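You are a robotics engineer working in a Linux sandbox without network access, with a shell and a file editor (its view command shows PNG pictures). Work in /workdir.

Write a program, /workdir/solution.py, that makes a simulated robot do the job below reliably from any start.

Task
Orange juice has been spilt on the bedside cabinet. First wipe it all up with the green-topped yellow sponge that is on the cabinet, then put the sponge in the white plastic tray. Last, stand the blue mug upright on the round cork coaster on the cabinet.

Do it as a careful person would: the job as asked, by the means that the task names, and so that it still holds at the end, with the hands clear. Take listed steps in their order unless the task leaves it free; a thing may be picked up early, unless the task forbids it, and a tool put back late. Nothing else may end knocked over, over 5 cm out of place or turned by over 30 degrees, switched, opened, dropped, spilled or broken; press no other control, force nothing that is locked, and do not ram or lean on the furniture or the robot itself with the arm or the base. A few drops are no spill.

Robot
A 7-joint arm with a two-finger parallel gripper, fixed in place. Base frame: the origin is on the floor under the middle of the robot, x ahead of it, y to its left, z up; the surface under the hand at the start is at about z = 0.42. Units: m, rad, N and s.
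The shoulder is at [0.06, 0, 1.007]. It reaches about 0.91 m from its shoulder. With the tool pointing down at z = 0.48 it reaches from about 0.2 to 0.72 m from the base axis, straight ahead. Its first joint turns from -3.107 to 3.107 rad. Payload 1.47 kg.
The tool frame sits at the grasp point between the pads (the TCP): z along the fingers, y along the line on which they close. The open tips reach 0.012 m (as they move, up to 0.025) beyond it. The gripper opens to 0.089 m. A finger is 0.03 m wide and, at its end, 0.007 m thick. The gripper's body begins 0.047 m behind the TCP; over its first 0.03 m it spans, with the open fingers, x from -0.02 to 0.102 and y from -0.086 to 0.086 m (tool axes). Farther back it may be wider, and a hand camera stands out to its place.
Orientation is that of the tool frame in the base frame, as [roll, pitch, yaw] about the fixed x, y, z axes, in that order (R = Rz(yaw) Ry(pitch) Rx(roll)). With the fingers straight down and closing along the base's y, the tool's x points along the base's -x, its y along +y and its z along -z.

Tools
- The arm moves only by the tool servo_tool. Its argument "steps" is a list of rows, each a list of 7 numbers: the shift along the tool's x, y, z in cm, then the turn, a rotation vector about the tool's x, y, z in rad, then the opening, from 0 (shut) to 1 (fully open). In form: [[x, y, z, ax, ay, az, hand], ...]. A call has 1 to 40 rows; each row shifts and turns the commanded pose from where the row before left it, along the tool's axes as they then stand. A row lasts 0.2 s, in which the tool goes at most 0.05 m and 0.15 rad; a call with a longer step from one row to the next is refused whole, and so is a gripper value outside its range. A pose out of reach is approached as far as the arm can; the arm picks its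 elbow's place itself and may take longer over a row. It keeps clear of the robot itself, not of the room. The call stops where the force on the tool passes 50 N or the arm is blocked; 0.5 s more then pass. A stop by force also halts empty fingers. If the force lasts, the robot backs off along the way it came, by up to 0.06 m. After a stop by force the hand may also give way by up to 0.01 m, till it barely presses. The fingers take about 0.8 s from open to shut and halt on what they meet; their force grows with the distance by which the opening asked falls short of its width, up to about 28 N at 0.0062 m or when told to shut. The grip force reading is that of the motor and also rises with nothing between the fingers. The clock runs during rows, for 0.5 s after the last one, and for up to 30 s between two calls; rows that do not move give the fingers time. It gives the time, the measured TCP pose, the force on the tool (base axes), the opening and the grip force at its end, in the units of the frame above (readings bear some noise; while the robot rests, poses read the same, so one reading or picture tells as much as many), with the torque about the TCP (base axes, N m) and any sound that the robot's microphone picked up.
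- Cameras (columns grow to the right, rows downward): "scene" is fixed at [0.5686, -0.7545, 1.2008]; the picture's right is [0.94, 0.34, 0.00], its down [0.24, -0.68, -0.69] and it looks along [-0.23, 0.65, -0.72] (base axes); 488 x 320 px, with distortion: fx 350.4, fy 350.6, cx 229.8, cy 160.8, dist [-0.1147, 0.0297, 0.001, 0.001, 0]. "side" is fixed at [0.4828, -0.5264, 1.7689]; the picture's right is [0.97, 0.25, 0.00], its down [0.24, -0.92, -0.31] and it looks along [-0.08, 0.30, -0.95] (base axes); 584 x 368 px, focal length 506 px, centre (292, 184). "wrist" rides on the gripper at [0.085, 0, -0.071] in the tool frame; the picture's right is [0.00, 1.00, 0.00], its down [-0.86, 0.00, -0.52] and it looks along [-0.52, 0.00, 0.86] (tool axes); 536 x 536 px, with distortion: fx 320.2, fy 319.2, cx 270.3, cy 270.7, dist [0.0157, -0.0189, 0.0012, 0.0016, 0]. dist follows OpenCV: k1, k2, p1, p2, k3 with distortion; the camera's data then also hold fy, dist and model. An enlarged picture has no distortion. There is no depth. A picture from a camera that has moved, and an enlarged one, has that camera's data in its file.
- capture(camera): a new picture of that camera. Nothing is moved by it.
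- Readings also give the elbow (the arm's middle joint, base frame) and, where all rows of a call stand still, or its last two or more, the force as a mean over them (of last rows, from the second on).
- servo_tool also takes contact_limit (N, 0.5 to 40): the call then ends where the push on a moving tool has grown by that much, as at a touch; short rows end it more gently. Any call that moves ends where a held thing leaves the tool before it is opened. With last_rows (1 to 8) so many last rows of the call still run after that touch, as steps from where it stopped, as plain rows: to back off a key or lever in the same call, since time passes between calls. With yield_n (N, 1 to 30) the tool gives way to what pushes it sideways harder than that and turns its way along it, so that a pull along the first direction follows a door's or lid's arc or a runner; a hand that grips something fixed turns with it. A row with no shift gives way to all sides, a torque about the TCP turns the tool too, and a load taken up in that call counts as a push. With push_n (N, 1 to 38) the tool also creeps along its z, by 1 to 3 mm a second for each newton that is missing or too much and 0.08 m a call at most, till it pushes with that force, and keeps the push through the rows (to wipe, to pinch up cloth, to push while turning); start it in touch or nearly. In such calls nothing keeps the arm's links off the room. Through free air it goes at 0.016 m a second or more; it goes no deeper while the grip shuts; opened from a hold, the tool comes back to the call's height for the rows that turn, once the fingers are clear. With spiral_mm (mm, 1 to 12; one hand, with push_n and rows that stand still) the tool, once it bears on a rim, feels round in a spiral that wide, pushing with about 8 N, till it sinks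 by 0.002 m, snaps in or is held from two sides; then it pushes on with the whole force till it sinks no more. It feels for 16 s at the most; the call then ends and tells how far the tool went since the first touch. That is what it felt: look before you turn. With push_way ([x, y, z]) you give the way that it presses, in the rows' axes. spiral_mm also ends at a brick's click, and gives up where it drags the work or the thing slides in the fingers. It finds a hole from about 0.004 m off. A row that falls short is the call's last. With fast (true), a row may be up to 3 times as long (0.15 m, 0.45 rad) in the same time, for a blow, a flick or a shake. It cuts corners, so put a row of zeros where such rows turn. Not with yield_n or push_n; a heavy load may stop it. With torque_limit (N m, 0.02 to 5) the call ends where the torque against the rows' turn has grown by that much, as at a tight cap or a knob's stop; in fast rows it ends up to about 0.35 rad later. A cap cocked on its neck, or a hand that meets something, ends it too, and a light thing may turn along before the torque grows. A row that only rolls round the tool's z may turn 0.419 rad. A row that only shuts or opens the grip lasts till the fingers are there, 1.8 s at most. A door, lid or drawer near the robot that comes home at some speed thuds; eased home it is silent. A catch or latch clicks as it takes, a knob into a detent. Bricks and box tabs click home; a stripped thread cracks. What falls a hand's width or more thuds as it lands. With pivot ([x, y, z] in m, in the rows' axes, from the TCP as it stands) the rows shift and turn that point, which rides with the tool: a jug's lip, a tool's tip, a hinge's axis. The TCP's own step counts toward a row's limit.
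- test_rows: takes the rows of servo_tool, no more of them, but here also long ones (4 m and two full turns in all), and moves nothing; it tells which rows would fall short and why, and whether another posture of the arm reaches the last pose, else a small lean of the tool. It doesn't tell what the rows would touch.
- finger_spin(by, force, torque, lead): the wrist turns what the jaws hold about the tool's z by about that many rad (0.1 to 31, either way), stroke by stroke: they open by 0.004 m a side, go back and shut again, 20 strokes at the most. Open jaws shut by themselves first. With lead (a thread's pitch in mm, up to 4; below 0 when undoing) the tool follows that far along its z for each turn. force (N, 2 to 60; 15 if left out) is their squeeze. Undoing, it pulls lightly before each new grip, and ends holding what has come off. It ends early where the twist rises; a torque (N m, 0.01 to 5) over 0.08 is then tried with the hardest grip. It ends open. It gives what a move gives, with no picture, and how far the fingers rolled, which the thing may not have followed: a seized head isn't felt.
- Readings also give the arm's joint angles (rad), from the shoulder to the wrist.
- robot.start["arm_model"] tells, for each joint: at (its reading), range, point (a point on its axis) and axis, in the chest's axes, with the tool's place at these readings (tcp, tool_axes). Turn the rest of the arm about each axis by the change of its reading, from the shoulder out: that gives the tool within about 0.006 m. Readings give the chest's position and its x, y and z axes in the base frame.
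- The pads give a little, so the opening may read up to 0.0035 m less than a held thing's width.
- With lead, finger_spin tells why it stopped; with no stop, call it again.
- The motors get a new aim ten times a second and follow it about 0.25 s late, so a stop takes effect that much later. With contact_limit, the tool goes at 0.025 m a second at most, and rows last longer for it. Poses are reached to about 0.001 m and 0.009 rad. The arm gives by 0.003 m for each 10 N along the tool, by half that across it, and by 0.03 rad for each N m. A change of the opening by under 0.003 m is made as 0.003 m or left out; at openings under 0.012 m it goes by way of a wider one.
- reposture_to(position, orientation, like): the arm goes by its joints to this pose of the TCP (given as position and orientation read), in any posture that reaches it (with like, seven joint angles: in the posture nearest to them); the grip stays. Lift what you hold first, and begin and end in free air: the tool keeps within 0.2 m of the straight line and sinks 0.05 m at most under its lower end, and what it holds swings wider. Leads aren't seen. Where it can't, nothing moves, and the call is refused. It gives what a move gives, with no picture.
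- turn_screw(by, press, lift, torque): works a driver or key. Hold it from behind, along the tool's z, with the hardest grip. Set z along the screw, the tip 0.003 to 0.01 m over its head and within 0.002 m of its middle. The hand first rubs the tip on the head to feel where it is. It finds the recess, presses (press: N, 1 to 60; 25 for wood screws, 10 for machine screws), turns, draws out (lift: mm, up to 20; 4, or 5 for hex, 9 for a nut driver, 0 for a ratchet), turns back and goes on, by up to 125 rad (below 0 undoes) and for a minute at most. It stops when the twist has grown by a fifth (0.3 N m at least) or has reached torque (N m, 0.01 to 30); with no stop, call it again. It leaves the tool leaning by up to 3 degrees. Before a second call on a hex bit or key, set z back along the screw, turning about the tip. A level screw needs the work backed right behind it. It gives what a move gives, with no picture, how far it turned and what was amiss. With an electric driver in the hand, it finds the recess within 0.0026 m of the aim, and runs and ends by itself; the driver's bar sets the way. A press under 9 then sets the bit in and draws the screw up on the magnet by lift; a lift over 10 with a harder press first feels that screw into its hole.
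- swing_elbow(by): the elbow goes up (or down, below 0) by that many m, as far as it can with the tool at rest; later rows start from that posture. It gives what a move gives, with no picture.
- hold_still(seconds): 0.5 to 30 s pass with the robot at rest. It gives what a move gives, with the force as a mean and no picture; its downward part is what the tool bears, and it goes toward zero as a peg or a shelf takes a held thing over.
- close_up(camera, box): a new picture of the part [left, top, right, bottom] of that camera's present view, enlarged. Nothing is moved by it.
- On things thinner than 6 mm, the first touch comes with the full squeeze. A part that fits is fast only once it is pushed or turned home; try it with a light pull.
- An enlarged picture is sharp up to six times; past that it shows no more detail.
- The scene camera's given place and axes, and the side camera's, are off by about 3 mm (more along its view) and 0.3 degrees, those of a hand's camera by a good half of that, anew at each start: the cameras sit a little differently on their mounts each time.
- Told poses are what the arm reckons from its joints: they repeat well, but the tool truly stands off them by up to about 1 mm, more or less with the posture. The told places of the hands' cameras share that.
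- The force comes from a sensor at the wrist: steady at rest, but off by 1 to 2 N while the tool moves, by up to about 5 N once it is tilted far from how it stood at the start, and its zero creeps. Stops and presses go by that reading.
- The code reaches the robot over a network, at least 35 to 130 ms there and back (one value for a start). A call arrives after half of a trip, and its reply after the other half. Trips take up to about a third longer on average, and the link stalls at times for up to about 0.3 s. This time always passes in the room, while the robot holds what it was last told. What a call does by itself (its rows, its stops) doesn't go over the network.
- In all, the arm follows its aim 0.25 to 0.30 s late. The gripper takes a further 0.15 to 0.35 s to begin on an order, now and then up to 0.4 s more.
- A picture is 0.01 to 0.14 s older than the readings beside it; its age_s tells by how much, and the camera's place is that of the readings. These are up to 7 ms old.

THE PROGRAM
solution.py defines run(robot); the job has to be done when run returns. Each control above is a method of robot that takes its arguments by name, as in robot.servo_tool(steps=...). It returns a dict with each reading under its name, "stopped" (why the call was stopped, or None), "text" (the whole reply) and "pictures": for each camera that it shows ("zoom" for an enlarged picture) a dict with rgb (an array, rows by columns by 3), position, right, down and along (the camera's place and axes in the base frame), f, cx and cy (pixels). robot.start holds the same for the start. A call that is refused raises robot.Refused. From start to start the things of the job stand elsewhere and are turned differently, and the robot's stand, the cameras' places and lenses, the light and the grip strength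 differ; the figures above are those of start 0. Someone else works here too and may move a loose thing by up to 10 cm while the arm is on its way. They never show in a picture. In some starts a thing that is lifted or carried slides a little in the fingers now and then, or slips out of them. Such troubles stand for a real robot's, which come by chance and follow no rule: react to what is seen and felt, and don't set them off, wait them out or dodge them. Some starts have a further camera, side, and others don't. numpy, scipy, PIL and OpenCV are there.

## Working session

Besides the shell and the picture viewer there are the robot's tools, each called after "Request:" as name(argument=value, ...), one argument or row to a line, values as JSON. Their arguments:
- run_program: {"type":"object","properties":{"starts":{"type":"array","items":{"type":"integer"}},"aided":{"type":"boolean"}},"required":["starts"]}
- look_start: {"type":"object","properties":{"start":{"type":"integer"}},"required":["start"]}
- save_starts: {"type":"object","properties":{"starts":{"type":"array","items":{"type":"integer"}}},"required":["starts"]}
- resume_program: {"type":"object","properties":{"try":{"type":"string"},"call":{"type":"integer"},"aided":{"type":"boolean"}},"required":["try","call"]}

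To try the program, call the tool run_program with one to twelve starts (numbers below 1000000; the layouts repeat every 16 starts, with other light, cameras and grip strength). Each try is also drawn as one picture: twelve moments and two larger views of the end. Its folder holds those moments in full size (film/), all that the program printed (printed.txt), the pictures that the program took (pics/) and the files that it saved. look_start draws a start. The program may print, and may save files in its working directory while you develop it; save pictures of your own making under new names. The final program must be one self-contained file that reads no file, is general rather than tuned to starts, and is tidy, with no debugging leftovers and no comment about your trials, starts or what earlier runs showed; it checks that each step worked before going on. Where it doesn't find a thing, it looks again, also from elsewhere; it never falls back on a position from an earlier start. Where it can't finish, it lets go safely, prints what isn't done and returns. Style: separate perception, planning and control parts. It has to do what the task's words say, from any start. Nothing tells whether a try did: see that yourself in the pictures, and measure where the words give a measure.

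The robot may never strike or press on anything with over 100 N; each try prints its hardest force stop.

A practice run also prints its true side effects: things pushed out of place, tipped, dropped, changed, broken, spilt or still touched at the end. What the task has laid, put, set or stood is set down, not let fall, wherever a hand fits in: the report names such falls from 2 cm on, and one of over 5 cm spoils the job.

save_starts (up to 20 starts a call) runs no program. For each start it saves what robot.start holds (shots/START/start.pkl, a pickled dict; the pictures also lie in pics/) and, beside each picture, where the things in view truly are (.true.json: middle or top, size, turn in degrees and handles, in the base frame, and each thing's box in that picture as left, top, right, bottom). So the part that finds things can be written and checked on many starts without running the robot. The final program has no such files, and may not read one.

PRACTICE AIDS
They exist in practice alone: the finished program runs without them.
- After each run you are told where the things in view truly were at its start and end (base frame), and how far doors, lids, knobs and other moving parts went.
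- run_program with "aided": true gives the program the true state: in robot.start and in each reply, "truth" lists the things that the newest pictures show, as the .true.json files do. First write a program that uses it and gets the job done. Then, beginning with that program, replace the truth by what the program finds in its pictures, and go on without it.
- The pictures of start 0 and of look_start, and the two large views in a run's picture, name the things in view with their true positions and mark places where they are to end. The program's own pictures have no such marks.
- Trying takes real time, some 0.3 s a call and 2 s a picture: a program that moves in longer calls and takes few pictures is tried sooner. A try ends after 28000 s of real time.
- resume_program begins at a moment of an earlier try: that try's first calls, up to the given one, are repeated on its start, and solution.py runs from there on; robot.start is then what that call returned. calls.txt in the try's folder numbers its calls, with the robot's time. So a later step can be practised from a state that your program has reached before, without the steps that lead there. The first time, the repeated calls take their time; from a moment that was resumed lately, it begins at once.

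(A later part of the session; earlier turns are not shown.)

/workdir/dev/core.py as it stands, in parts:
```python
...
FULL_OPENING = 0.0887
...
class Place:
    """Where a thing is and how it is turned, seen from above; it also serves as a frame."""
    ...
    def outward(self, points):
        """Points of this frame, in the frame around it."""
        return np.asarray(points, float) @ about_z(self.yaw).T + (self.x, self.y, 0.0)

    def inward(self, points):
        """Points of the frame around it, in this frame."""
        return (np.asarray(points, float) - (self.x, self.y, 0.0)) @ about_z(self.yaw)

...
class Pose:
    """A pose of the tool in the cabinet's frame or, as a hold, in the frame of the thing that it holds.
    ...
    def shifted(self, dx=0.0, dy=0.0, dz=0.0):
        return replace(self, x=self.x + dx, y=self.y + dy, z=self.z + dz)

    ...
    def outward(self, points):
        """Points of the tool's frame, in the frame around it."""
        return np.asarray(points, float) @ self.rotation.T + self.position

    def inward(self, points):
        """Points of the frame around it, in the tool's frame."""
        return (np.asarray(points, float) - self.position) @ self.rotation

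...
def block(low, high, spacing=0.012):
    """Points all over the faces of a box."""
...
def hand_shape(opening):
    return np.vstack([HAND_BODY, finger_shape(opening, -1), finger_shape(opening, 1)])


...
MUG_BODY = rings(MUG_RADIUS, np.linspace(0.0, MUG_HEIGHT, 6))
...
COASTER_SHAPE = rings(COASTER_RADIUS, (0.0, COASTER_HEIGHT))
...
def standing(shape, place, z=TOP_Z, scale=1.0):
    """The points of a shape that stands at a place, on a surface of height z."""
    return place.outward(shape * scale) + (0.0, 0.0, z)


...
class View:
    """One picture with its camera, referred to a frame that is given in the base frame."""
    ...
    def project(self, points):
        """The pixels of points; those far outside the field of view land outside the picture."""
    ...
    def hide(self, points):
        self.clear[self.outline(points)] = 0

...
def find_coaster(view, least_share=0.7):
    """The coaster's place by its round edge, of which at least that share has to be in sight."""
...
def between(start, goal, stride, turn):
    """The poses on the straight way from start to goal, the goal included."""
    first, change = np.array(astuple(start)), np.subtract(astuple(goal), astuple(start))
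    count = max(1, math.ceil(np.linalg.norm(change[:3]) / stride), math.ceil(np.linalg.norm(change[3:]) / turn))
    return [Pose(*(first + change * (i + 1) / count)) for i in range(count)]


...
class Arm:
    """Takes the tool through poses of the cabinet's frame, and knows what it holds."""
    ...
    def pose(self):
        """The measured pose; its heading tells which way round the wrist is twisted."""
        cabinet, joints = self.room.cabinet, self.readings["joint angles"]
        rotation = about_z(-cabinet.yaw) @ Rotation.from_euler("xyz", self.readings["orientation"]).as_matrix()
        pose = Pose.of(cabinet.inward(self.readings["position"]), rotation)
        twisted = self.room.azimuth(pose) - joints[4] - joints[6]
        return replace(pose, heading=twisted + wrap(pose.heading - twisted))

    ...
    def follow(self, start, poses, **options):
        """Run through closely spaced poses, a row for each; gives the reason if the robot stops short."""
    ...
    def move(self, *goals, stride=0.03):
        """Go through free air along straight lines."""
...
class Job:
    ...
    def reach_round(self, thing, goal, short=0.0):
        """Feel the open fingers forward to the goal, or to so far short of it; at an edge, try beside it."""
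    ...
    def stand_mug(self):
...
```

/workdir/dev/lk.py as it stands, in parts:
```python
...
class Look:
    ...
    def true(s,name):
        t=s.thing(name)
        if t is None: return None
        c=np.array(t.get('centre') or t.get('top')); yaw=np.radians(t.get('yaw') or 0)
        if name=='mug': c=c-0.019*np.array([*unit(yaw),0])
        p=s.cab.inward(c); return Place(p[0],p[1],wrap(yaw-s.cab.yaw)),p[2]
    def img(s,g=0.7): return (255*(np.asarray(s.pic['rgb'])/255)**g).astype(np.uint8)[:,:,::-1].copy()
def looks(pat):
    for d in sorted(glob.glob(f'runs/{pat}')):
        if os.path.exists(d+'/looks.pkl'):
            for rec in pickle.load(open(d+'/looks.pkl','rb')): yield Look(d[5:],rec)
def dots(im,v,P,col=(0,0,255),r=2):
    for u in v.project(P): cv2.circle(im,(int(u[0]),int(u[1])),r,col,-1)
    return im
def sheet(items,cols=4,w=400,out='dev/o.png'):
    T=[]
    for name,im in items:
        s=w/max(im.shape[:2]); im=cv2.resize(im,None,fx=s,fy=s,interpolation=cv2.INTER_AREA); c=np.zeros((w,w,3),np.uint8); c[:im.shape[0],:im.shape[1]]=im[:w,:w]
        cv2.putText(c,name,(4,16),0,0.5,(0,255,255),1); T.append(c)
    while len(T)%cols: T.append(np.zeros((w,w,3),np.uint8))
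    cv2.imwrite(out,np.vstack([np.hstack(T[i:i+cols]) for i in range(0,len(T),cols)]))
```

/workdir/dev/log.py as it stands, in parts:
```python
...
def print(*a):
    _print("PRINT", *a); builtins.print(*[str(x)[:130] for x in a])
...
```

View /workdir/runs/026_start13/film.png

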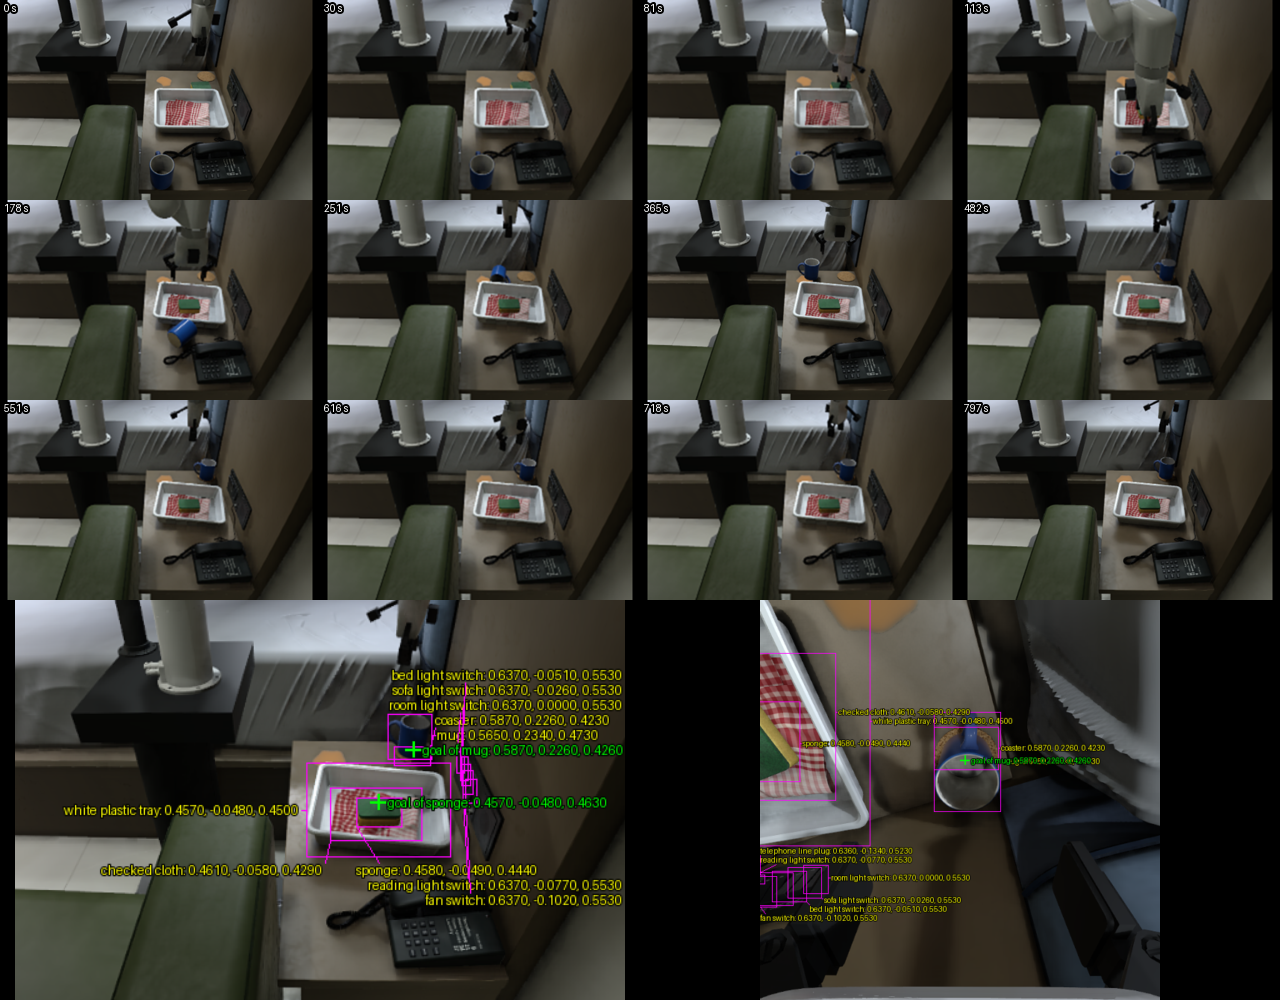

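```bash
cd /workdir && sed -n 20,34p runs/026_start13/log.txt | cut -c1-220; echo; sed -n 258,287p runs/026_start13/log.txt | cut -c1-200; cat > dev/t27.py <<'EOF'
from lk import *
items=[]
for L in looks('026_start13'):
    if L.who.startswith('look<stand_mug') or L.who.startswith('look<look_at<stand_mug') or 'get_bearings' in L.who and L.cam=='wrist':
        v=L.view
        t=L.true('tray') or L.true('white plastic tray')
        if L.hold is not None and L.who.startswith('look<stand_mug'): v.hide(L.pose.outward(L.hold.inward(MUG_BODY*(1.08,1.08,1.0))))
        c=find_coaster(v,0.35 if L.cam=='wrist' else 0.6); tr=L.true('coaster')
        print(L.n,L.who,L.cam,c and np.round(c.xy,3),tr and np.round(tr[0].xy,3))
        im=L.img()
        if c: dots(im,v,standing(COASTER_SHAPE[24:],c))
        if L.n>200: items.append((f'{L.n} {L.cam}',im))
sheet(items[:12],4,400)
EOF
cd /workdir && python3 dev/t27.py
```

```text
20 t30 _follow2<move<travel n7 [0.040 0.205 0.711 h41 l-0.00] o0.0888 g0 F[-0.1, 0.2, 0.0] J[0.3, 0.4, 0.0, 2.3, -0.0, 0.4, -0.4] W0.170 
21 t32 _follow2<move<travel n7 [0.040 0.198 0.711 h6 l-0.00] o0.0888 g0 F[0.1, 0.2, 0.3] J[0.4, 0.4, -0.1, 2.3, 0.1, 0.4, 0.1] W0.180 
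22 t34 _follow2<move<travel n7 [0.080 0.192 0.631 h6 l0.01] o0.0888 g0 F[-0.1, 0.1, -0.3] J[0.3, 0.8, -0.1, 2.1, 0.1, 0.3, 0.0] W0.143 
23 t35 _follow2<move<travel n5 [0.087 0.188 0.549 h6 l-0.00] o0.0888 g0 F[-0.1, -0.1, 0.2] J[0.3, 1.0, -0.0, 2.0, 0.1, 0.2, 0.0] W0.135 
24 look<close_in<take_sponge wrist 
25 t37 _follow2<feel<reach_round n14 [0.087 0.188 0.535 h6 l-0.00] o0.0888 g0 F[-0.8, -0.1, -0.1] J[0.3, 1.1, -0.0, 1.9, 0.1, 0.2, 0.0] W0.136 stopped in row 6: the force on the tool changed by as much as was aske
26 t39 _follow2<feel<reach_round n10 [0.088 0.187 0.518 h6 l-0.00] o0.0888 g0 F[-0.5, -0.2, -0.5] J[0.3, 1.1, -0.0, 1.9, 0.1, 0.1, 0.0] W0.136 stopped in row 7: the force on the tool changed by as much as was aske
27 t40 _follow2<move<reach_round n3 [0.088 0.184 0.524 h6 l-0.00] o0.0888 g0 F[-0.5, 0.1, -0.2] J[0.3, 1.1, -0.0, 1.9, 0.1, 0.2, 0.0] W0.135 
28 t42 _follow2<feel<reach_round n8 [0.088 0.184 0.507 h6 l0.00] o0.0888 g0 F[-0.8, 0.0, 0.4] J[0.3, 1.1, -0.0, 1.9, 0.1, 0.1, 0.0] W0.136 stopped in row 7: the force on the tool changed by as much as was aske
29 t43 _follow2<feel<reach_round n3 [0.088 0.184 0.507 h6 l0.01] o0.0888 g0 F[0.1, 0.3, 0.0] J[0.2, 1.1, -0.0, 1.9, 0.1, 0.1, 0.0] W0.137 stopped in row 2: the force on the tool changed by as much as was aske
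30 t44 _follow2<move<reach_round n3 [0.087 0.190 0.512 h5 l-0.01] o0.0888 g0 F[-1.9, -0.9, -0.8] J[0.3, 1.1, -0.0, 1.9, 0.1, 0.2, 0.0] W0.134 
31 t46 _follow2<feel<reach_round n4 [0.087 0.191 0.511 h6 l-0.00] o0.0888 g0 F[-1.0, 0.6, 0.3] J[0.3, 1.1, -0.0, 1.9, 0.1, 0.2, 0.0] W0.134 stopped in row 2: the force on the tool changed by as much as was aske
32 t47 _follow2<feel<reach_round n4 [0.088 0.190 0.508 h6 l0.00] o0.0888 g0 F[-1.4, -0.4, 0.5] J[0.3, 1.1, -0.0, 1.9, 0.1, 0.1, 0.0] W0.135 stopped in row 3: the force on the tool changed by as much as was aske
PRINT Setback: the fingers met something at the sponge
33 t51 _follow2<feel<recover n20 [0.087 0.190 0.579 h6 l-0.00] o0.0888 g0 F[-3.0, 0.1, -1.7] J[0.3, 0.9, -0.0, 2.0, 0.1, 0.2, 0.0] W0.134 

218 look<check_hold<lift_mug wrist hold [0.0, 0.0, 0.065, 0.087, -0.2, 0.0]
219 t400 _follow2<move<travel n7 [0.051 0.282 0.590 h171 l-0.20] o0.0780 g28 F[0.9, 0.8, -3.0] J[0.6, 0.9, -0.2, 2.2, -0.3, -0.1, -2.2] W0.164 
      truth mug [0.035, 0.286, 0.573] 165.0 tilt 1
220 t402 _follow2<move<travel n5 [0.106 0.297 0.590 h166 l-0.19] o0.0780 g28 F[1.0, 1.1, -3.0] J[0.6, 1.0, -0.1, 1.9, -0.2, 0.1, -2.2] W0.118 
      truth mug [0.09, 0.302, 0.573] 161.0 tilt 0
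221 look<check_hold<hover wrist hold [0.0, 0.0, 0.065, 0.087, -0.2, 0.0]
222 look<stand_mug<_run_code wrist hold [0.0, 0.0, 0.065, 0.087, -0.2, 0.0]
223 look<stand_mug<_run_code scene hold [0.0, 0.0, 0.065, 0.087, -0.2, 0.0]
224 t405 _follow2<move<travel n7 [0.040 0.260 0.589 h171 l-0.20] o0.0780 g28 F[1.1, 1.0, -2.9] J[0.6, 0.9, -0.2, 2.2, -0.3, -0.1, -2.2] W0.156 
      truth mug [0.024, 0.264, 0.572] 166.0 tilt 1
225 t407 _follow2<move<travel n6 [0.118 0.292 0.590 h171 l-0.20] o0.0780 g28 F[1.1, 1.0, -2.9] J[0.5, 1.0, -0.1, 1.9, -0.3, 0.1, -2.2] W0.104 
      truth mug [0.101, 0.296, 0.573] 165.0 tilt 1
226 look<check_hold<hover wrist hold [0.0, 0.0, 0.065, 0.087, -0.2, 0.0]
227 t412 _follow2<feel<set_down n15 [0.131 0.291 0.535 h171 l-0.20] o0.0780 g28 F[1.1, 1.2, -3.3] J[0.5, 1.1, -0.1, 1.8, -0.3, 0.1, -2.3] W0.094 
      truth mug [0.114, 0.295, 0.519] 165.0 tilt 1
228 look<check_hold<set_down wrist hold [0.0, 0.0, 0.065, 0.087, -0.2, 0.0]
229 t415 _follow2<feel<set_down n8 [0.133 0.292 0.511 h171 l-0.19] o0.0780 g28 F[1.3, 1.4, -2.9] J[0.5, 1.2, -0.1, 1.7, -0.3, 0.1, -2.3] W0.090 
      truth mug [0.116, 0.296, 0.494] 165.0 tilt 0
230 look<check_hold<set_down wrist hold [0.0, 0.0, 0.065, 0.087, -0.2, 0.0]
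231 t417 _follow2<feel<set_down n10 [0.133 0.292 0.491 h171 l-0.20] o0.0780 g28 F[1.2, 0.7, -2.3] J[0.5, 1.3, -0.1, 1.6, -0.3, 0.1, -2.3] W0.091 stopped in row 7: the force on the tool changed by as m
      truth mug [0.115, 0.296, 0.474] 165.0 tilt 0
232 t418 _follow2<feel<set_down n5 [0.132 0.292 0.491 h171 l-0.20] o0.0780 g27 F[1.1, 0.6, -2.1] J[0.5, 1.3, -0.1, 1.6, -0.3, 0.1, -2.3] W0.090 stopped in row 2: the force on the tool changed by as mu
233 look<check_hold<set_down wrist hold [0.0, 0.0, 0.065, 0.087, -0.2, 0.0]
234 t421 _follow2<grip<release n3 [0.132 0.292 0.491 h171 l-0.20] o0.0888 g0 F[1.0, 0.7, 0.0] J[0.5, 1.3, -0.1, 1.6, -0.3, 0.1, -2.3] W0.090 
235 t424 _follow2<feel<set_down n14 [0.133 0.291 0.540 h171 l-0.20] o0.0888 g0 F[1.2, 1.1, -0.1] J[0.5, 1.1, -0.1, 1.8, -0.3, 0.1, -2.3] W0.089 
236 t427 _follow2<move<travel n7 [0.116 0.292 0.682 h171 l-0.20] o0.0888 g0 F[0.7, 1.0, 0.1] J[0.5, 0.7, -0.1, 2.0, -0.3, 0.2, -2.3] W0.108 
237 t428 _follow2<move<travel n6 [0.103 0.296 0.709 h171 l0.00] o0.0888 g0 F[0.1, 0.6, 0.2] J[0.3, 0.7, 0.1, 2.0, -0.2, 0.6, -2.5] W0.087 
238 look<look_at<stand_mug wrist 
PRINT Setback: the mug does not stand on the coaster
239 t431 _follow2<move<travel n7 [0.021 0.219 0.710 h171 l0.00] o0.0888 g0 F[0.8, 0.2, 0.3] J[0.2, 0.4, 0.1, 2.4, -0.2, 0.4, -2.5] W0.176 
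2 look<get_bearings<_run_code wrist None [0.586 0.226]
14 look<get_bearings<_run_code wrist [0.138 0.319] [0.137 0.317]
15 look<get_bearings<_run_code wrist [0.138 0.309] [0.137 0.307]
64 look<stand_mug<_run_code scene [0.133 0.292] [0.137 0.307]
199 look<stand_mug<_run_code scene [0.133 0.291] [0.137 0.307]
222 look<stand_mug<_run_code wrist None [0.137 0.307]
223 look<stand_mug<_run_code scene [0.133 0.292] [0.137 0.307]
238 look<look_at<stand_mug wrist None [0.137 0.307]
278 look<stand_mug<_run_code scene None [0.137 0.307]
296 look<stand_mug<_run_code wrist None [0.137 0.307]
297 look<stand_mug<_run_code scene [0.133 0.292] [0.137 0.307]
312 look<look_at<stand_mug wrist None [0.137 0.307]
354 look<stand_mug<_run_code scene None [0.137 0.307]
373 look<stand_mug<_run_code wrist None [0.137 0.307]
374 look<stand_mug<_run_code scene [0.133 0.292] [0.137 0.307]
389 look<look_at<stand_mug wrist None [0.137 0.307]
430 look<stand_mug<_run_code scene None [0.137 0.307]
449 look<stand_mug<_run_code wrist [0.135 0.309] [0.137 0.307]
464 look<look_at<stand_mug wrist None [0.138 0.307]
```

View /workdir/dev/o.png

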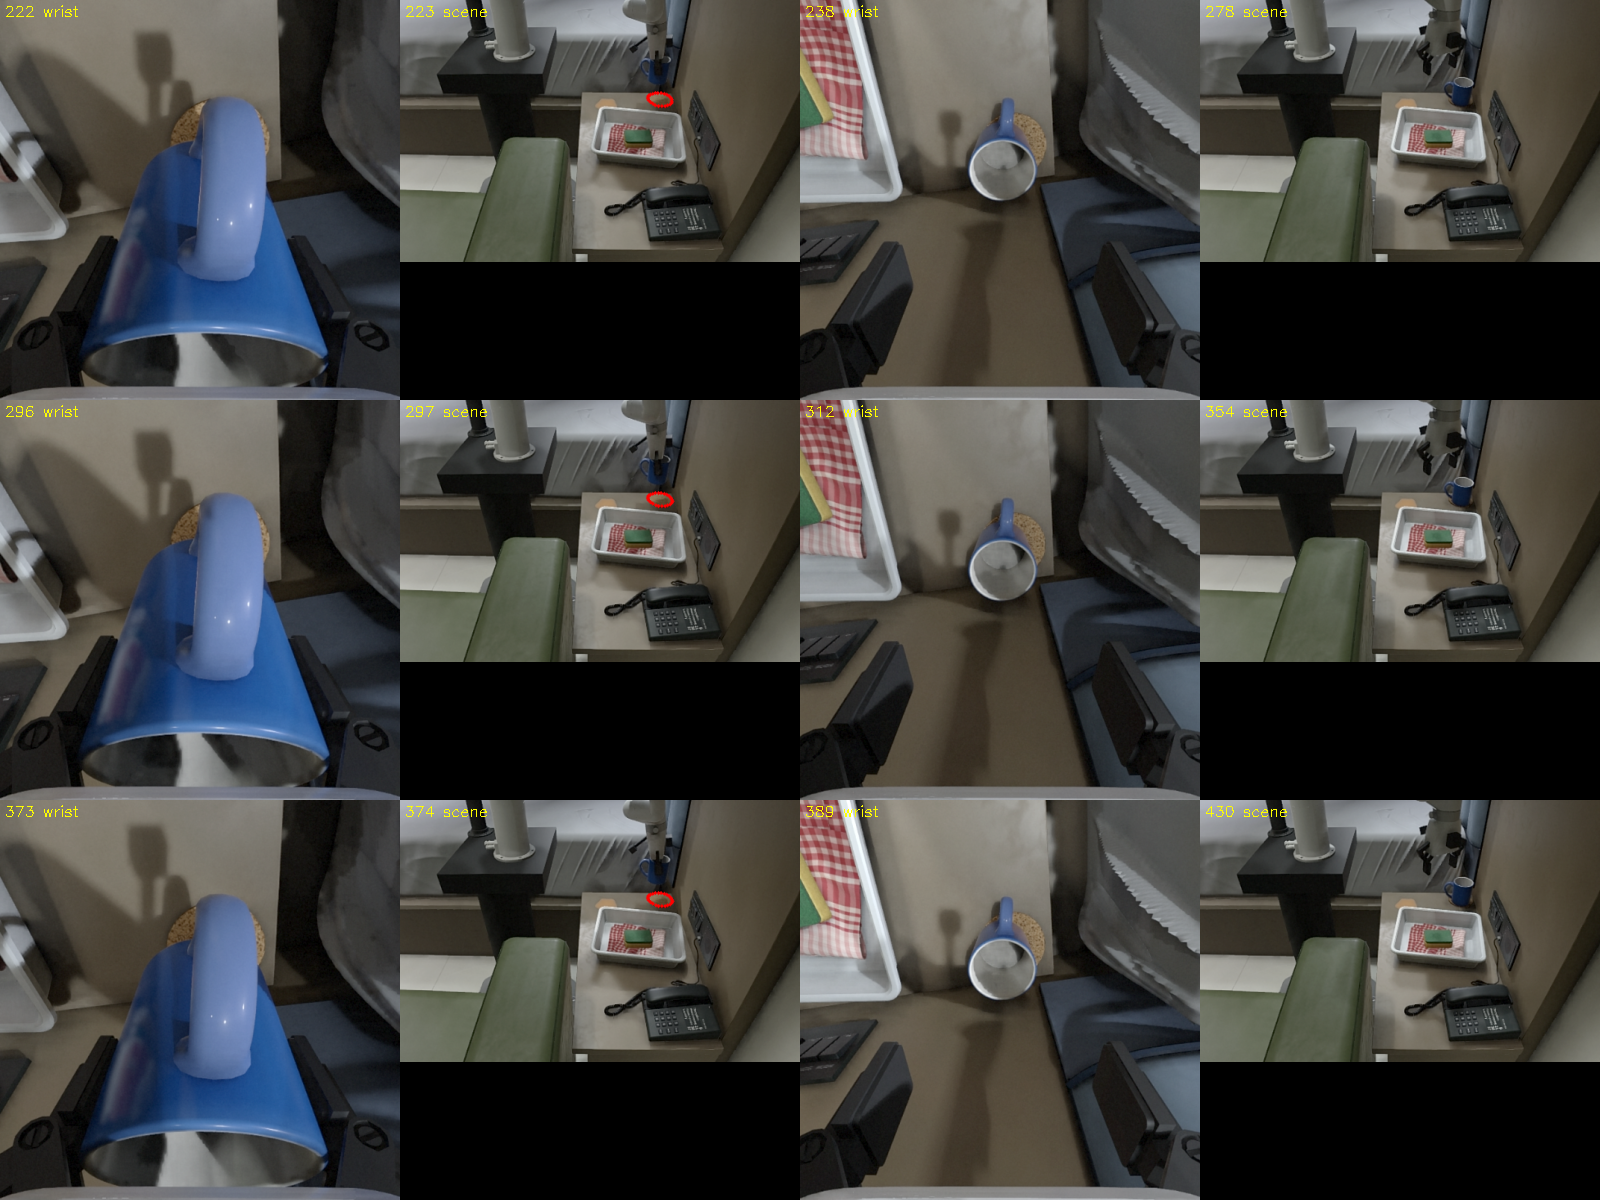

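```bash
cd /workdir && echo "scene fallback with mug in hand:"; grep -c "look<stand_mug.* scene hold" runs/0{17,18,19,21,22,23,24,25,26}_*/log.txt 2>/dev/null | grep -v ":0"; echo "total logs"; ls runs/0{17,18,19,21,22,23,24,25,26}_*/log.txt 2>/dev/null | wc -l; echo "stops in reach_round:"; grep -c "reach_round.*stopped" runs/0{17,18,19,21,22,23,24,25,26}_*/log.txt 2>/dev/null | grep -v ":0"; sed -n 34,50p runs/026_start13/log.txt | cut -c1-220
```

```text
scene fallback with mug in hand:
runs/024_start6/log.txt:1
runs/026_start13/log.txt:3
total logs
54
stops in reach_round:
runs/021_start5/log.txt:2
runs/023_start2/log.txt:12
runs/023_start5/log.txt:6
runs/026_start11/log.txt:1
runs/026_start13/log.txt:6
33 t51 _follow2<feel<recover n20 [0.087 0.190 0.579 h6 l-0.00] o0.0888 g0 F[-3.0, 0.1, -1.7] J[0.3, 0.9, -0.0, 2.0, 0.1, 0.2, 0.0] W0.134 
34 t54 _follow2<move<travel n7 [0.072 0.200 0.710 h6 l-0.00] o0.0888 g0 F[-0.1, 0.4, -0.2] J[0.3, 0.5, -0.1, 2.2, 0.1, 0.4, 0.1] W0.148 
35 t56 _follow2<move<travel n7 [0.040 0.203 0.711 h26 l-0.00] o0.0888 g0 F[0.0, 0.3, 0.4] J[0.3, 0.4, -0.0, 2.3, 0.0, 0.4, -0.2] W0.173 
36 t58 _follow2<move<travel n7 [0.040 0.209 0.710 h61 l-0.01] o0.0888 g0 F[0.0, 0.4, 0.4] J[0.2, 0.5, 0.1, 2.3, -0.1, 0.4, -0.7] W0.162 
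37 t60 _follow2<move<travel n7 [0.040 0.214 0.710 h96 l0.00] o0.0888 g0 F[-0.1, 0.4, 0.2] J[0.0, 0.5, 0.2, 2.3, -0.3, 0.4, -1.2] W0.154 
38 t61 _follow2<move<travel n5 [0.086 0.213 0.710 h96 l0.00] o0.0888 g0 F[-0.2, 0.2, 0.0] J[0.0, 0.6, 0.2, 2.1, -0.3, 0.5, -1.2] W0.109 
39 look<look_at<search wrist 
40 t64 _follow2<move<travel n7 [0.040 0.211 0.710 h82 l0.00] o0.0888 g0 F[-0.2, 0.3, 0.0] J[0.1, 0.5, 0.2, 2.3, -0.2, 0.4, -1.0] W0.157 
41 t66 _follow2<move<travel n7 [0.040 0.205 0.710 h47 l-0.00] o0.0888 g0 F[0.3, 0.7, 0.2] J[0.2, 0.5, 0.1, 2.3, -0.1, 0.4, -0.5] W0.165 
42 t68 _follow2<move<travel n7 [0.039 0.199 0.710 h12 l0.00] o0.0888 g0 F[0.0, 0.0, 0.1] J[0.3, 0.4, -0.0, 2.3, 0.1, 0.4, 0.0] W0.177 
43 t70 _follow2<move<travel n7 [0.077 0.195 0.657 h6 l-0.00] o0.0888 g0 F[-0.1, 0.1, 0.0] J[0.3, 0.7, -0.0, 2.2, 0.1, 0.3, 0.1] W0.143 
44 t72 _follow2<move<travel n6 [0.087 0.187 0.550 h5 l0.00] o0.0888 g0 F[-0.3, 0.2, 0.2] J[0.3, 1.0, -0.0, 2.0, 0.1, 0.2, 0.1] W0.134 
45 look<close_in<take_sponge wrist 
46 t75 _follow2<feel<reach_round n14 [0.088 0.187 0.500 h6 l0.00] o0.0888 g0 F[0.0, 0.1, 0.2] J[0.2, 1.2, -0.0, 1.8, 0.1, 0.1, 0.1] W0.133 
47 look<close_in<take_sponge wrist 
48 t78 _follow2<feel<reach_round n13 [0.086 0.188 0.455 h5 l-0.00] o0.0888 g0 F[0.0, 0.3, 0.1] J[0.2, 1.3, -0.0, 1.7, 0.1, 0.1, 0.1] W0.134 
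49 t80 _follow2<grip<take_sponge n3 [0.087 0.188 0.457 h5 l-0.01] o0.0439 g8 F[-1.2, -0.2, 5.0] J[0.2, 1.3, -0.0, 1.7, 0.1, 0.1, 0.1] W0.132 
```

```bash
cd /workdir && grep -H "feel.*stopped" runs/0{17,18,19,21,22,23,24,25,26}_*/log.txt | grep -v "set_down\|wipe_up" | sed 's/stopped in row/row/; s/: the force.*//; s/_follow2<//; s#runs/##; s#/log.txt##' | cut -c1-200 | head -70
```

```text
017_start5:59 t144 feel<recover n32 [-0.131 0.246 0.459 h45 l-0.15] o0.0436 g8 F[0.4, -0.5, 2.8] J[-2.0, -1.2, 3.0, 2.1, 1.9, 0.1, -1.6] W0.023 row 2: the arm was blocked (arm near the robot's body); 
017_start5:60 t145 feel<recover n32 [-0.131 0.245 0.462 h45 l-0.15] o0.0436 g7 F[-0.3, 0.0, 1.6] J[-2.0, -1.2, 3.0, 2.1, 1.9, 0.1, -1.6] W0.026 row 3: the arm was blocked (arm near the robot's body); 
017_start5:68 t157 feel<let_go n12 [-0.131 0.245 0.463 h45 l-0.15] o0.0436 g6 F[0.0, -0.1, 0.8] J[-2.0, -1.2, 3.0, 2.1, 1.9, 0.1, -1.6] W0.026 row 7
017_start5:69 t158 feel<let_go n7 [-0.131 0.246 0.461 h45 l-0.15] o0.0436 g7 F[-0.3, -0.4, 2.1] J[-2.0, -1.2, 3.0, 2.1, 1.9, 0.1, -1.6] W0.025 row 3: the arm was blocked; the commanded pose is now the
021_start5:71 t141 feel<reach_round n21 [-0.168 -0.142 0.469 h3 l-0.51] o0.0888 g1 F[-1.4, 0.7, 1.1] J[-0.9, 1.4, -0.0, 1.7, 0.1, 1.0, -0.9] W0.027 row 21
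021_start5:72 t142 feel<reach_round n2 [-0.168 -0.142 0.469 h3 l-0.51] o0.0888 g1 F[-1.2, 0.9, 0.6] J[-0.9, 1.4, -0.0, 1.7, 0.1, 1.0, -0.9] W0.027 row 2
023_start2:72 t138 feel<reach_round n20 [-0.053 0.015 0.499 h-70 l0.30] o0.0888 g0 F[-0.3, 0.8, 1.7] J[0.7, 1.3, -0.4, 2.1, 0.5, 0.3, 1.2] W0.172 row 14
023_start2:73 t139 feel<reach_round n9 [-0.054 0.012 0.496 h-70 l0.30] o0.0893 g1 F[-0.2, 0.8, 3.1] J[0.7, 1.3, -0.4, 2.1, 0.5, 0.3, 1.2] W0.170 row 4
023_start2:75 t141 feel<reach_round n9 [-0.057 0.013 0.500 h-70 l0.30] o0.0888 g0 F[0.3, 0.8, 1.8] J[0.7, 1.3, -0.4, 2.1, 0.5, 0.4, 1.2] W0.175 row 3
023_start2:76 t143 feel<reach_round n9 [-0.057 0.012 0.498 h-70 l0.30] o0.0893 g0 F[-0.3, 0.9, 3.4] J[0.7, 1.3, -0.4, 2.1, 0.5, 0.4, 1.2] W0.173 row 3
023_start2:78 t145 feel<reach_round n10 [-0.051 0.014 0.498 h-70 l0.29] o0.0893 g1 F[-0.2, 0.6, 2.5] J[0.7, 1.3, -0.4, 2.1, 0.5, 0.4, 1.2] W0.181 row 4
023_start2:79 t147 feel<reach_round n9 [-0.051 0.013 0.495 h-69 l0.29] o0.0896 g2 F[0.3, 0.5, 3.6] J[0.7, 1.3, -0.4, 2.1, 0.5, 0.4, 1.2] W0.178 row 4
023_start2:102 t200 feel<reach_round n21 [-0.055 -0.004 0.504 h-88 l-0.26] o0.0888 g0 F[0.7, 0.3, 0.8] J[-0.1, 1.1, -0.1, 2.0, 0.5, 0.5, 0.8] W0.150 row 13
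023_start2:103 t201 feel<reach_round n11 [-0.058 -0.003 0.498 h-88 l-0.28] o0.0893 g0 F[0.2, 0.4, 2.1] J[-0.1, 1.1, -0.1, 2.0, 0.5, 0.5, 0.8] W0.153 row 5
023_start2:105 t204 feel<reach_round n10 [-0.063 -0.004 0.498 h-89 l-0.29] o0.0888 g1 F[2.1, -0.3, 1.6] J[-0.2, 1.1, -0.1, 2.0, 0.6, 0.5, 0.7] W0.159 row 4
023_start2:106 t205 feel<reach_round n9 [-0.065 -0.004 0.497 h-89 l-0.29] o0.0888 g0 F[0.5, -0.3, 2.5] J[-0.2, 1.1, -0.1, 2.0, 0.6, 0.5, 0.7] W0.159 row 3
023_start2:108 t207 feel<reach_round n10 [-0.058 -0.004 0.499 h-89 l-0.29] o0.0888 g0 F[0.3, 0.6, 1.3] J[-0.2, 1.1, -0.1, 2.0, 0.6, 0.5, 0.7] W0.152 row 3
023_start2:109 t208 feel<reach_round n9 [-0.059 -0.004 0.498 h-89 l-0.29] o0.0888 g1 F[-0.1, 0.4, 1.5] J[-0.2, 1.1, -0.1, 2.0, 0.6, 0.5, 0.7] W0.152 row 2
023_start5:69 t137 feel<reach_round n22 [-0.147 0.146 0.477 h15 l-0.31] o0.0888 g0 F[0.1, -0.4, 0.0] J[0.8, 1.2, -0.2, 2.4, -0.5, 0.1, 0.9] W0.032 row 21
023_start5:70 t138 feel<reach_round n4 [-0.146 0.147 0.476 h15 l-0.30] o0.0888 g0 F[0.0, -0.5, 0.5] J[0.9, 1.2, -0.2, 2.4, -0.5, 0.1, 0.9] W0.031 row 3
023_start5:72 t141 feel<reach_round n5 [-0.146 0.143 0.477 h15 l-0.29] o0.0888 g0 F[0.0, -0.2, -0.1] J[0.9, 1.2, -0.2, 2.4, -0.5, 0.0, 0.9] W0.029 row 4
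023_start5:73 t142 feel<reach_round n3 [-0.145 0.143 0.477 h15 l-0.29] o0.0888 g0 F[0.1, -0.3, 0.7] J[0.9, 1.2, -0.2, 2.4, -0.5, 0.0, 0.9] W0.030 row 2
023_start5:75 t145 feel<reach_round n5 [-0.148 0.147 0.471 h15 l-0.30] o0.0888 g0 F[0.6, -1.1, 0.4] J[0.9, 1.2, -0.2, 2.3, -0.5, 0.1, 0.9] W0.029 row 5
023_start5:76 t146 feel<reach_round n2 [-0.149 0.146 0.470 h15 l-0.30] o0.0888 g0 F[-0.1, -0.9, 0.4] J[0.9, 1.2, -0.2, 2.3, -0.5, 0.0, 0.9] W0.028 row 2
023_start6:101 t169 feel<let_go n40 [0.027 0.030 0.593 h-114 l0.59] o0.0772 g20 F[-0.6, 0.0, -2.9] J[-0.3, 1.6, 0.8, 1.2, 1.8, -1.4, -0.2] W-0.010 row 3: the arm was blocked; the commanded pose is now
023_start6:102 t170 feel<let_go n40 [0.027 0.030 0.590 h-114 l0.59] o0.0772 g20 F[-0.6, -0.2, -2.7] J[-0.3, 1.6, 0.8, 1.2, 1.8, -1.4, -0.2] W-0.011 row 3: the arm was blocked; the commanded pose is no
026_start11:97 t176 feel<reach_round n21 [-0.061 -0.008 0.470 h-75 l-0.01] o0.0897 g1 F[0.6, 0.1, 2.7] J[-0.1, 1.2, -0.0, 2.1, 0.4, -0.0, 0.8] W0.120 row 21
026_start13:25 t37 feel<reach_round n14 [0.087 0.188 0.535 h6 l-0.00] o0.0888 g0 F[-0.8, -0.1, -0.1] J[0.3, 1.1, -0.0, 1.9, 0.1, 0.2, 0.0] W0.136 row 6
026_start13:26 t39 feel<reach_round n10 [0.088 0.187 0.518 h6 l-0.00] o0.0888 g0 F[-0.5, -0.2, -0.5] J[0.3, 1.1, -0.0, 1.9, 0.1, 0.1, 0.0] W0.136 row 7
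026_start13:28 t42 feel<reach_round n8 [0.088 0.184 0.507 h6 l0.00] o0.0888 g0 F[-0.8, 0.0, 0.4] J[0.3, 1.1, -0.0, 1.9, 0.1, 0.1, 0.0] W0.136 row 7
026_start13:29 t43 feel<reach_round n3 [0.088 0.184 0.507 h6 l0.01] o0.0888 g0 F[0.1, 0.3, 0.0] J[0.2, 1.1, -0.0, 1.9, 0.1, 0.1, 0.0] W0.137 row 2
026_start13:31 t46 feel<reach_round n4 [0.087 0.191 0.511 h6 l-0.00] o0.0888 g0 F[-1.0, 0.6, 0.3] J[0.3, 1.1, -0.0, 1.9, 0.1, 0.2, 0.0] W0.134 row 2
026_start13:32 t47 feel<reach_round n4 [0.088 0.190 0.508 h6 l0.00] o0.0888 g0 F[-1.4, -0.4, 0.5] J[0.3, 1.1, -0.0, 1.9, 0.1, 0.1, 0.0] W0.135 row 3
```

```bash
cd /workdir && sed -n 20,34p runs/026_start13/calls.txt | cut -c1-260; cat > solution.py <<'EOF'
import numpy as np
def show(tag, r):
    print(tag, np.round(r["position"],4).tolist(), np.round(r["orientation"],3).tolist(), "F", np.round(r["ft_force"],1).tolist(), "T", np.round(r["torque"],2).tolist(), "J", np.round(r["joint angles"],3).tolist(), (r["stopped"] or "")[:22])
def run(robot):
    show("start", robot.start)
    for k in range(2):
        show("still", robot.hold_still(seconds=1.0))
    for k in range(5):
        show("down", robot.servo_tool(steps=[[0,0,0.4,0,0,0,1]]*3))
    show("still", robot.hold_still(seconds=1.0))
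    for k in range(3):
        show("up", robot.servo_tool(steps=[[0,0,-0.4,0,0,0,1]]*5))
    for k in range(3):
        r=robot.servo_tool(steps=[[0,0,0.4,0,0,0,1]]*5, contact_limit=4.0); show("feel", r)
    robot.capture(camera="scene"); robot.capture(camera="wrist")
EOF
```

```text
20 29.8 s servo_tool
21 31.8 s servo_tool
22 33.8 s servo_tool
23 35.4 s servo_tool
24 35.5 s capture
25 37.3 s servo_tool
26 39.2 s servo_tool
27 40.4 s servo_tool
28 42.3 s servo_tool
29 43.3 s servo_tool
30 44.5 s servo_tool
31 45.6 s servo_tool
32 46.8 s servo_tool
33 51.4 s servo_tool
34 53.7 s servo_tool
```

Request:
resume_program(
  try="026_start13",
  call=23,
  aided=true,
)

```text
start 13: the program ran to its end; ended at 56 s after 16 calls; force stops 0; side effects: sponge was laid on the spill, not wiped over it; picture: runs/027_start13/film.png
truly, at the start (base frame, m): sponge middle [0.536, 0.103, 0.436]; white plastic tray middle [0.45, -0.09, 0.45], turned -90.0 degrees; mug middle [0.323, -0.398, 0.467], turned 102.0 degrees; coaster top [0.586, 0.226, 0.426], turned 180.0 degrees; fan switch middle [0.637, -0.102, 0.553], turned to -7.0 degrees (shut -7.0, open 7.0); reading light switch middle [0.637, -0.077, 0.553], turned to -7.0 degrees (shut -7.0, open 7.0); bed light switch middle [0.637, -0.051, 0.553], turned to 7.0 degrees (shut -7.0, open 7.0); sofa light switch middle [0.637, -0.026, 0.553], turned to 7.0 degrees (shut -7.0, open 7.0); room light switch middle [0.637, 0.0, 0.553], turned to 7.0 degrees (shut -7.0, open 7.0); telephone line plug middle [0.636, -0.134, 0.523], turned -90.0 degrees; checked cloth middle [0.456, -0.096, 0.429], its own corners [[0.368, 0.008, 0.427], [0.359, -0.011, 0.429], [0.411, 0.008, 0.426], [0.403,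 0.014, 0.432]], 26% lying open; telephone handset middle [0.538, -0.313, 0.466], turned -88.0 degrees; telephone line cord middle [0.605, -0.217, 0.435]; coiled handset cord middle [0.414, -0.297, 0.43]; seven key middle [0.489, -0.362, 0.451], slid to -0.0 (shut 0.0, open 0.002); four key middle [0.504, -0.362, 0.453], slid to -0.0 (shut 0.0, open 0.002)
truly, at the end (base frame, m): sponge middle [0.536, 0.103, 0.436]; white plastic tray middle [0.45, -0.09, 0.45], turned -90.0 degrees; mug middle [0.323, -0.398, 0.467], turned 102.0 degrees; coaster top [0.586, 0.226, 0.426], turned 180.0 degrees; coaster middle [0.586, 0.226, 0.423], turned 180.0 degrees; room light switch middle [0.637, 0.0, 0.553], turned to 7.0 degrees (shut -7.0, open 7.0); sofa light switch middle [0.637, -0.026, 0.553], turned to 7.0 degrees (shut -7.0, open 7.0); bed light switch middle [0.637, -0.051, 0.553], turned to 7.0 degrees (shut -7.0, open 7.0); reading light switch middle [0.637, -0.077, 0.553], turned to -7.0 degrees (shut -7.0, open 7.0); checked cloth middle [0.456, -0.096, 0.429], its own corners [[0.368, 0.008, 0.427], [0.359, -0.011, 0.429], [0.411, 0.008, 0.426], [0.403, 0.014, 0.432]], 26% lying open; fan switch middle [0.637, -0.102, 0.553], turned to -7.0 degrees (shut -7.0, open 7.0); telephone line cord middle [0.605, -0.217, 0.435]; telephone handset middle [0.538, -0.313, 0.466], turned -88.0 degrees; coiled handset cord middle [0.414, -0.297, 0.43]
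truly, parts that move: fan switch turns from -7 (shut) to 7 (open) degrees: -7 at the start, -7 to -7 on the way, -7 at the end; reading light switch turns from -7 (shut) to 7 (open) degrees: -7 at the start, -7 to -7 on the way, -7 at the end; bed light switch turns from -7 (shut) to 7 (open) degrees: 7 at the start, 7 to 7 on the way, 7 at the end; sofa light switch turns from -7 (shut) to 7 (open) degrees: 7 at the start, 7 to 7 on the way, 7 at the end; room light switch turns from -7 (shut) to 7 (open) degrees: 7 at the start, 7 to 7 on the way, 7 at the end; seven key slides from 0 (shut) to 2 (open) mm: -0 at the start, -0 to -0 on the way, -0 at the end; four key slides from 0 (shut) to 2 (open) mm: -0 at the start, -0 to -0 on the way, -0 at the end
start [0.5364, 0.1071, 0.5495] [-3.138, 0.002, 0.101] F [-0.1, -0.1, 0.2] T [0.02, -0.01, 0.0] J [0.258, 1.005, -0.023, 1.957, 0.129, 0.182, 0.017] 
still [0.5363, 0.107, 0.5495] [-3.138, 0.002, 0.101] F [0.0, 0.0, 0.4] T [0.01, 0.01, -0.01] J [0.258, 1.005, -0.023, 1.957, 0.129, 0.182, 0.017] 
still [0.5363, 0.107, 0.5495] [-3.138, 0.002, 0.101] F [0.0, -0.2, 0.2] T [0.03, 0.01, 0.0] J [0.258, 1.005, -0.023, 1.957, 0.129, 0.182, 0.017] 
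down [0.5365, 0.107, 0.5377] [-3.138, 0.0, 0.101] F [-1.1, 0.0, 0.7] T [0.01, -0.17, 0.02] J [0.257, 1.042, -0.019, 1.932, 0.129, 0.168, 0.017] 
down [0.5366, 0.1071, 0.5261] [-3.138, -0.002, 0.101] F [-0.6, 0.4, 0.7] T [-0.06, -0.08, 0.01] J [0.255, 1.079, -0.017, 1.908, 0.127, 0.155, 0.017] 
down [0.5365, 0.1068, 0.5134] [-3.138, 0.0, 0.101] F [-0.7, 0.2, 0.7] T [-0.04, -0.1, 0.0] J [0.253, 1.119, -0.016, 1.878, 0.127, 0.145, 0.017] 
down [0.5365, 0.1067, 0.5016] [-3.138, 0.0, 0.101] F [-0.3, 0.2, 0.3] T [-0.04, -0.03, 0.01] J [0.251, 1.155, -0.014, 1.848, 0.127, 0.138, 0.017] 
down [0.5366, 0.1067, 0.4895] [-3.138, 0.002, 0.101] F [0.0, 0.3, 0.0] T [-0.02, 0.02, -0.01] J [0.25, 1.194, -0.014, 1.819, 0.126, 0.131, 0.017] 
still [0.5365, 0.107, 0.4898] [-3.138, 0.002, 0.101] F [0.1, 0.2, 0.1] T [-0.03, 0.02, 0.0] J [0.25, 1.192, -0.014, 1.819, 0.126, 0.133, 0.017] 
up [0.5363, 0.1074, 0.5102] [-3.138, 0.002, 0.101] F [-0.1, 0.1, 0.1] T [-0.02, 0.0, 0.0] J [0.253, 1.129, -0.016, 1.869, 0.127, 0.147, 0.019] 
up [0.5364, 0.1073, 0.5301] [-3.138, 0.002, 0.101] F [0.1, 0.1, -0.1] T [-0.01, 0.01, 0.0] J [0.255, 1.066, -0.019, 1.915, 0.126, 0.162, 0.021] 
up [0.5365, 0.1074, 0.5494] [-3.138, 0.002, 0.101] F [-1.3, -0.2, 0.6] T [0.0, -0.16, -0.02] J [0.258, 1.007, -0.023, 1.957, 0.126, 0.182, 0.021] 
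feel [0.5365, 0.1075, 0.5293] [-3.138, 0.002, 0.101] F [-0.3, 0.3, 0.5] T [-0.04, -0.02, 0.0] J [0.255, 1.068, -0.017, 1.913, 0.126, 0.162, 0.021] 
feel [0.5368, 0.1075, 0.5168] [-3.138, 0.0, 0.101] F [-0.9, 0.4, -0.1] T [-0.05, -0.06, 0.01] J [0.253, 1.108, -0.016, 1.885, 0.124, 0.148, 0.021] stopped in row 5: the 
feel [0.5361, 0.1076, 0.4968] [-3.138, 0.002, 0.101] F [0.2, 0.3, -0.1] T [-0.04, 0.04, 0.01] J [0.25, 1.171, -0.014, 1.836, 0.124, 0.136, 0.021]
```

```bash
cd /workdir && cat dev/core.py > solution.py && cat >> solution.py <<'EOF'

def run(robot):
    arm = Arm(robot)
    def show(tag):
        r = arm.readings
        print(tag, np.round(astuple(arm.pose), 4).tolist(), "F", np.round(r["ft_force"],1).tolist(), "T", np.round(r["torque"],2).tolist(), (r["stopped"] or "")[:18])
    arm.move(Pose(0.50, 0.11, 0.6, 0.0))
    for h, l in ((0.0, 0.0), (0.5, 0.0), (-0.5, 0.0), (0.9, 0.0), (0.0, 0.3), (0.0, -0.3), (0.0, -0.6)):
        p = Pose(0.0, 0.11, 0.6, h, l)
        reach = p.outward(hand_shape(FULL_OPENING))[:, 0].max()
        p = p.shifted(dx=0.65 - reach - 0.025)
        arm.move(replace(arm.pose, x=0.48), replace(p, x=0.48), p)
        for k in range(1):
            start = arm.pose
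            arm.follow(start, between(start, p.shifted(dx=0.035), 0.0015, 0.03), contact_limit=2.5)
        show(f"h{h} l{l} model front {arm.pose.outward(hand_shape(FULL_OPENING))[:, 0].max():.4f}")
        arm.move(arm.pose.shifted(dx=-0.03))
    arm.move(Pose(0.48, 0.11, 0.6, 0.0), Pose(0.45, -0.1, 0.65, 0.0))
    for h in (0.0, -1.5):
        arm.move(replace(arm.pose, heading=h))
        v = View(robot.capture(camera="scene")["pictures"]["scene"], Place())
        u = v.project(arm.pose.outward((0.03, 0, -0.07)))
        pic = robot.close_up(camera="scene", box=[int(u[0] - 55), int(u[1] - 45), int(u[0] + 55), int(u[1] + 45)])["pictures"]["zoom"]
        z = View(pic, Place()); im = (255 * (np.asarray(pic["rgb"]) / 255) ** 0.6).astype(np.uint8)[:, :, ::-1].copy()
        for q in z.project(arm.pose.outward(block((0.068, -0.017, -0.095), (0.102, 0.017, -0.052), 0.1))): cv2.circle(im, (int(q[0]), int(q[1])), 2, (0, 0, 255), -1)
        cv2.imwrite(f"cam{abs(h):.0f}.png", im)
EOF
```

```text
(no output)
```

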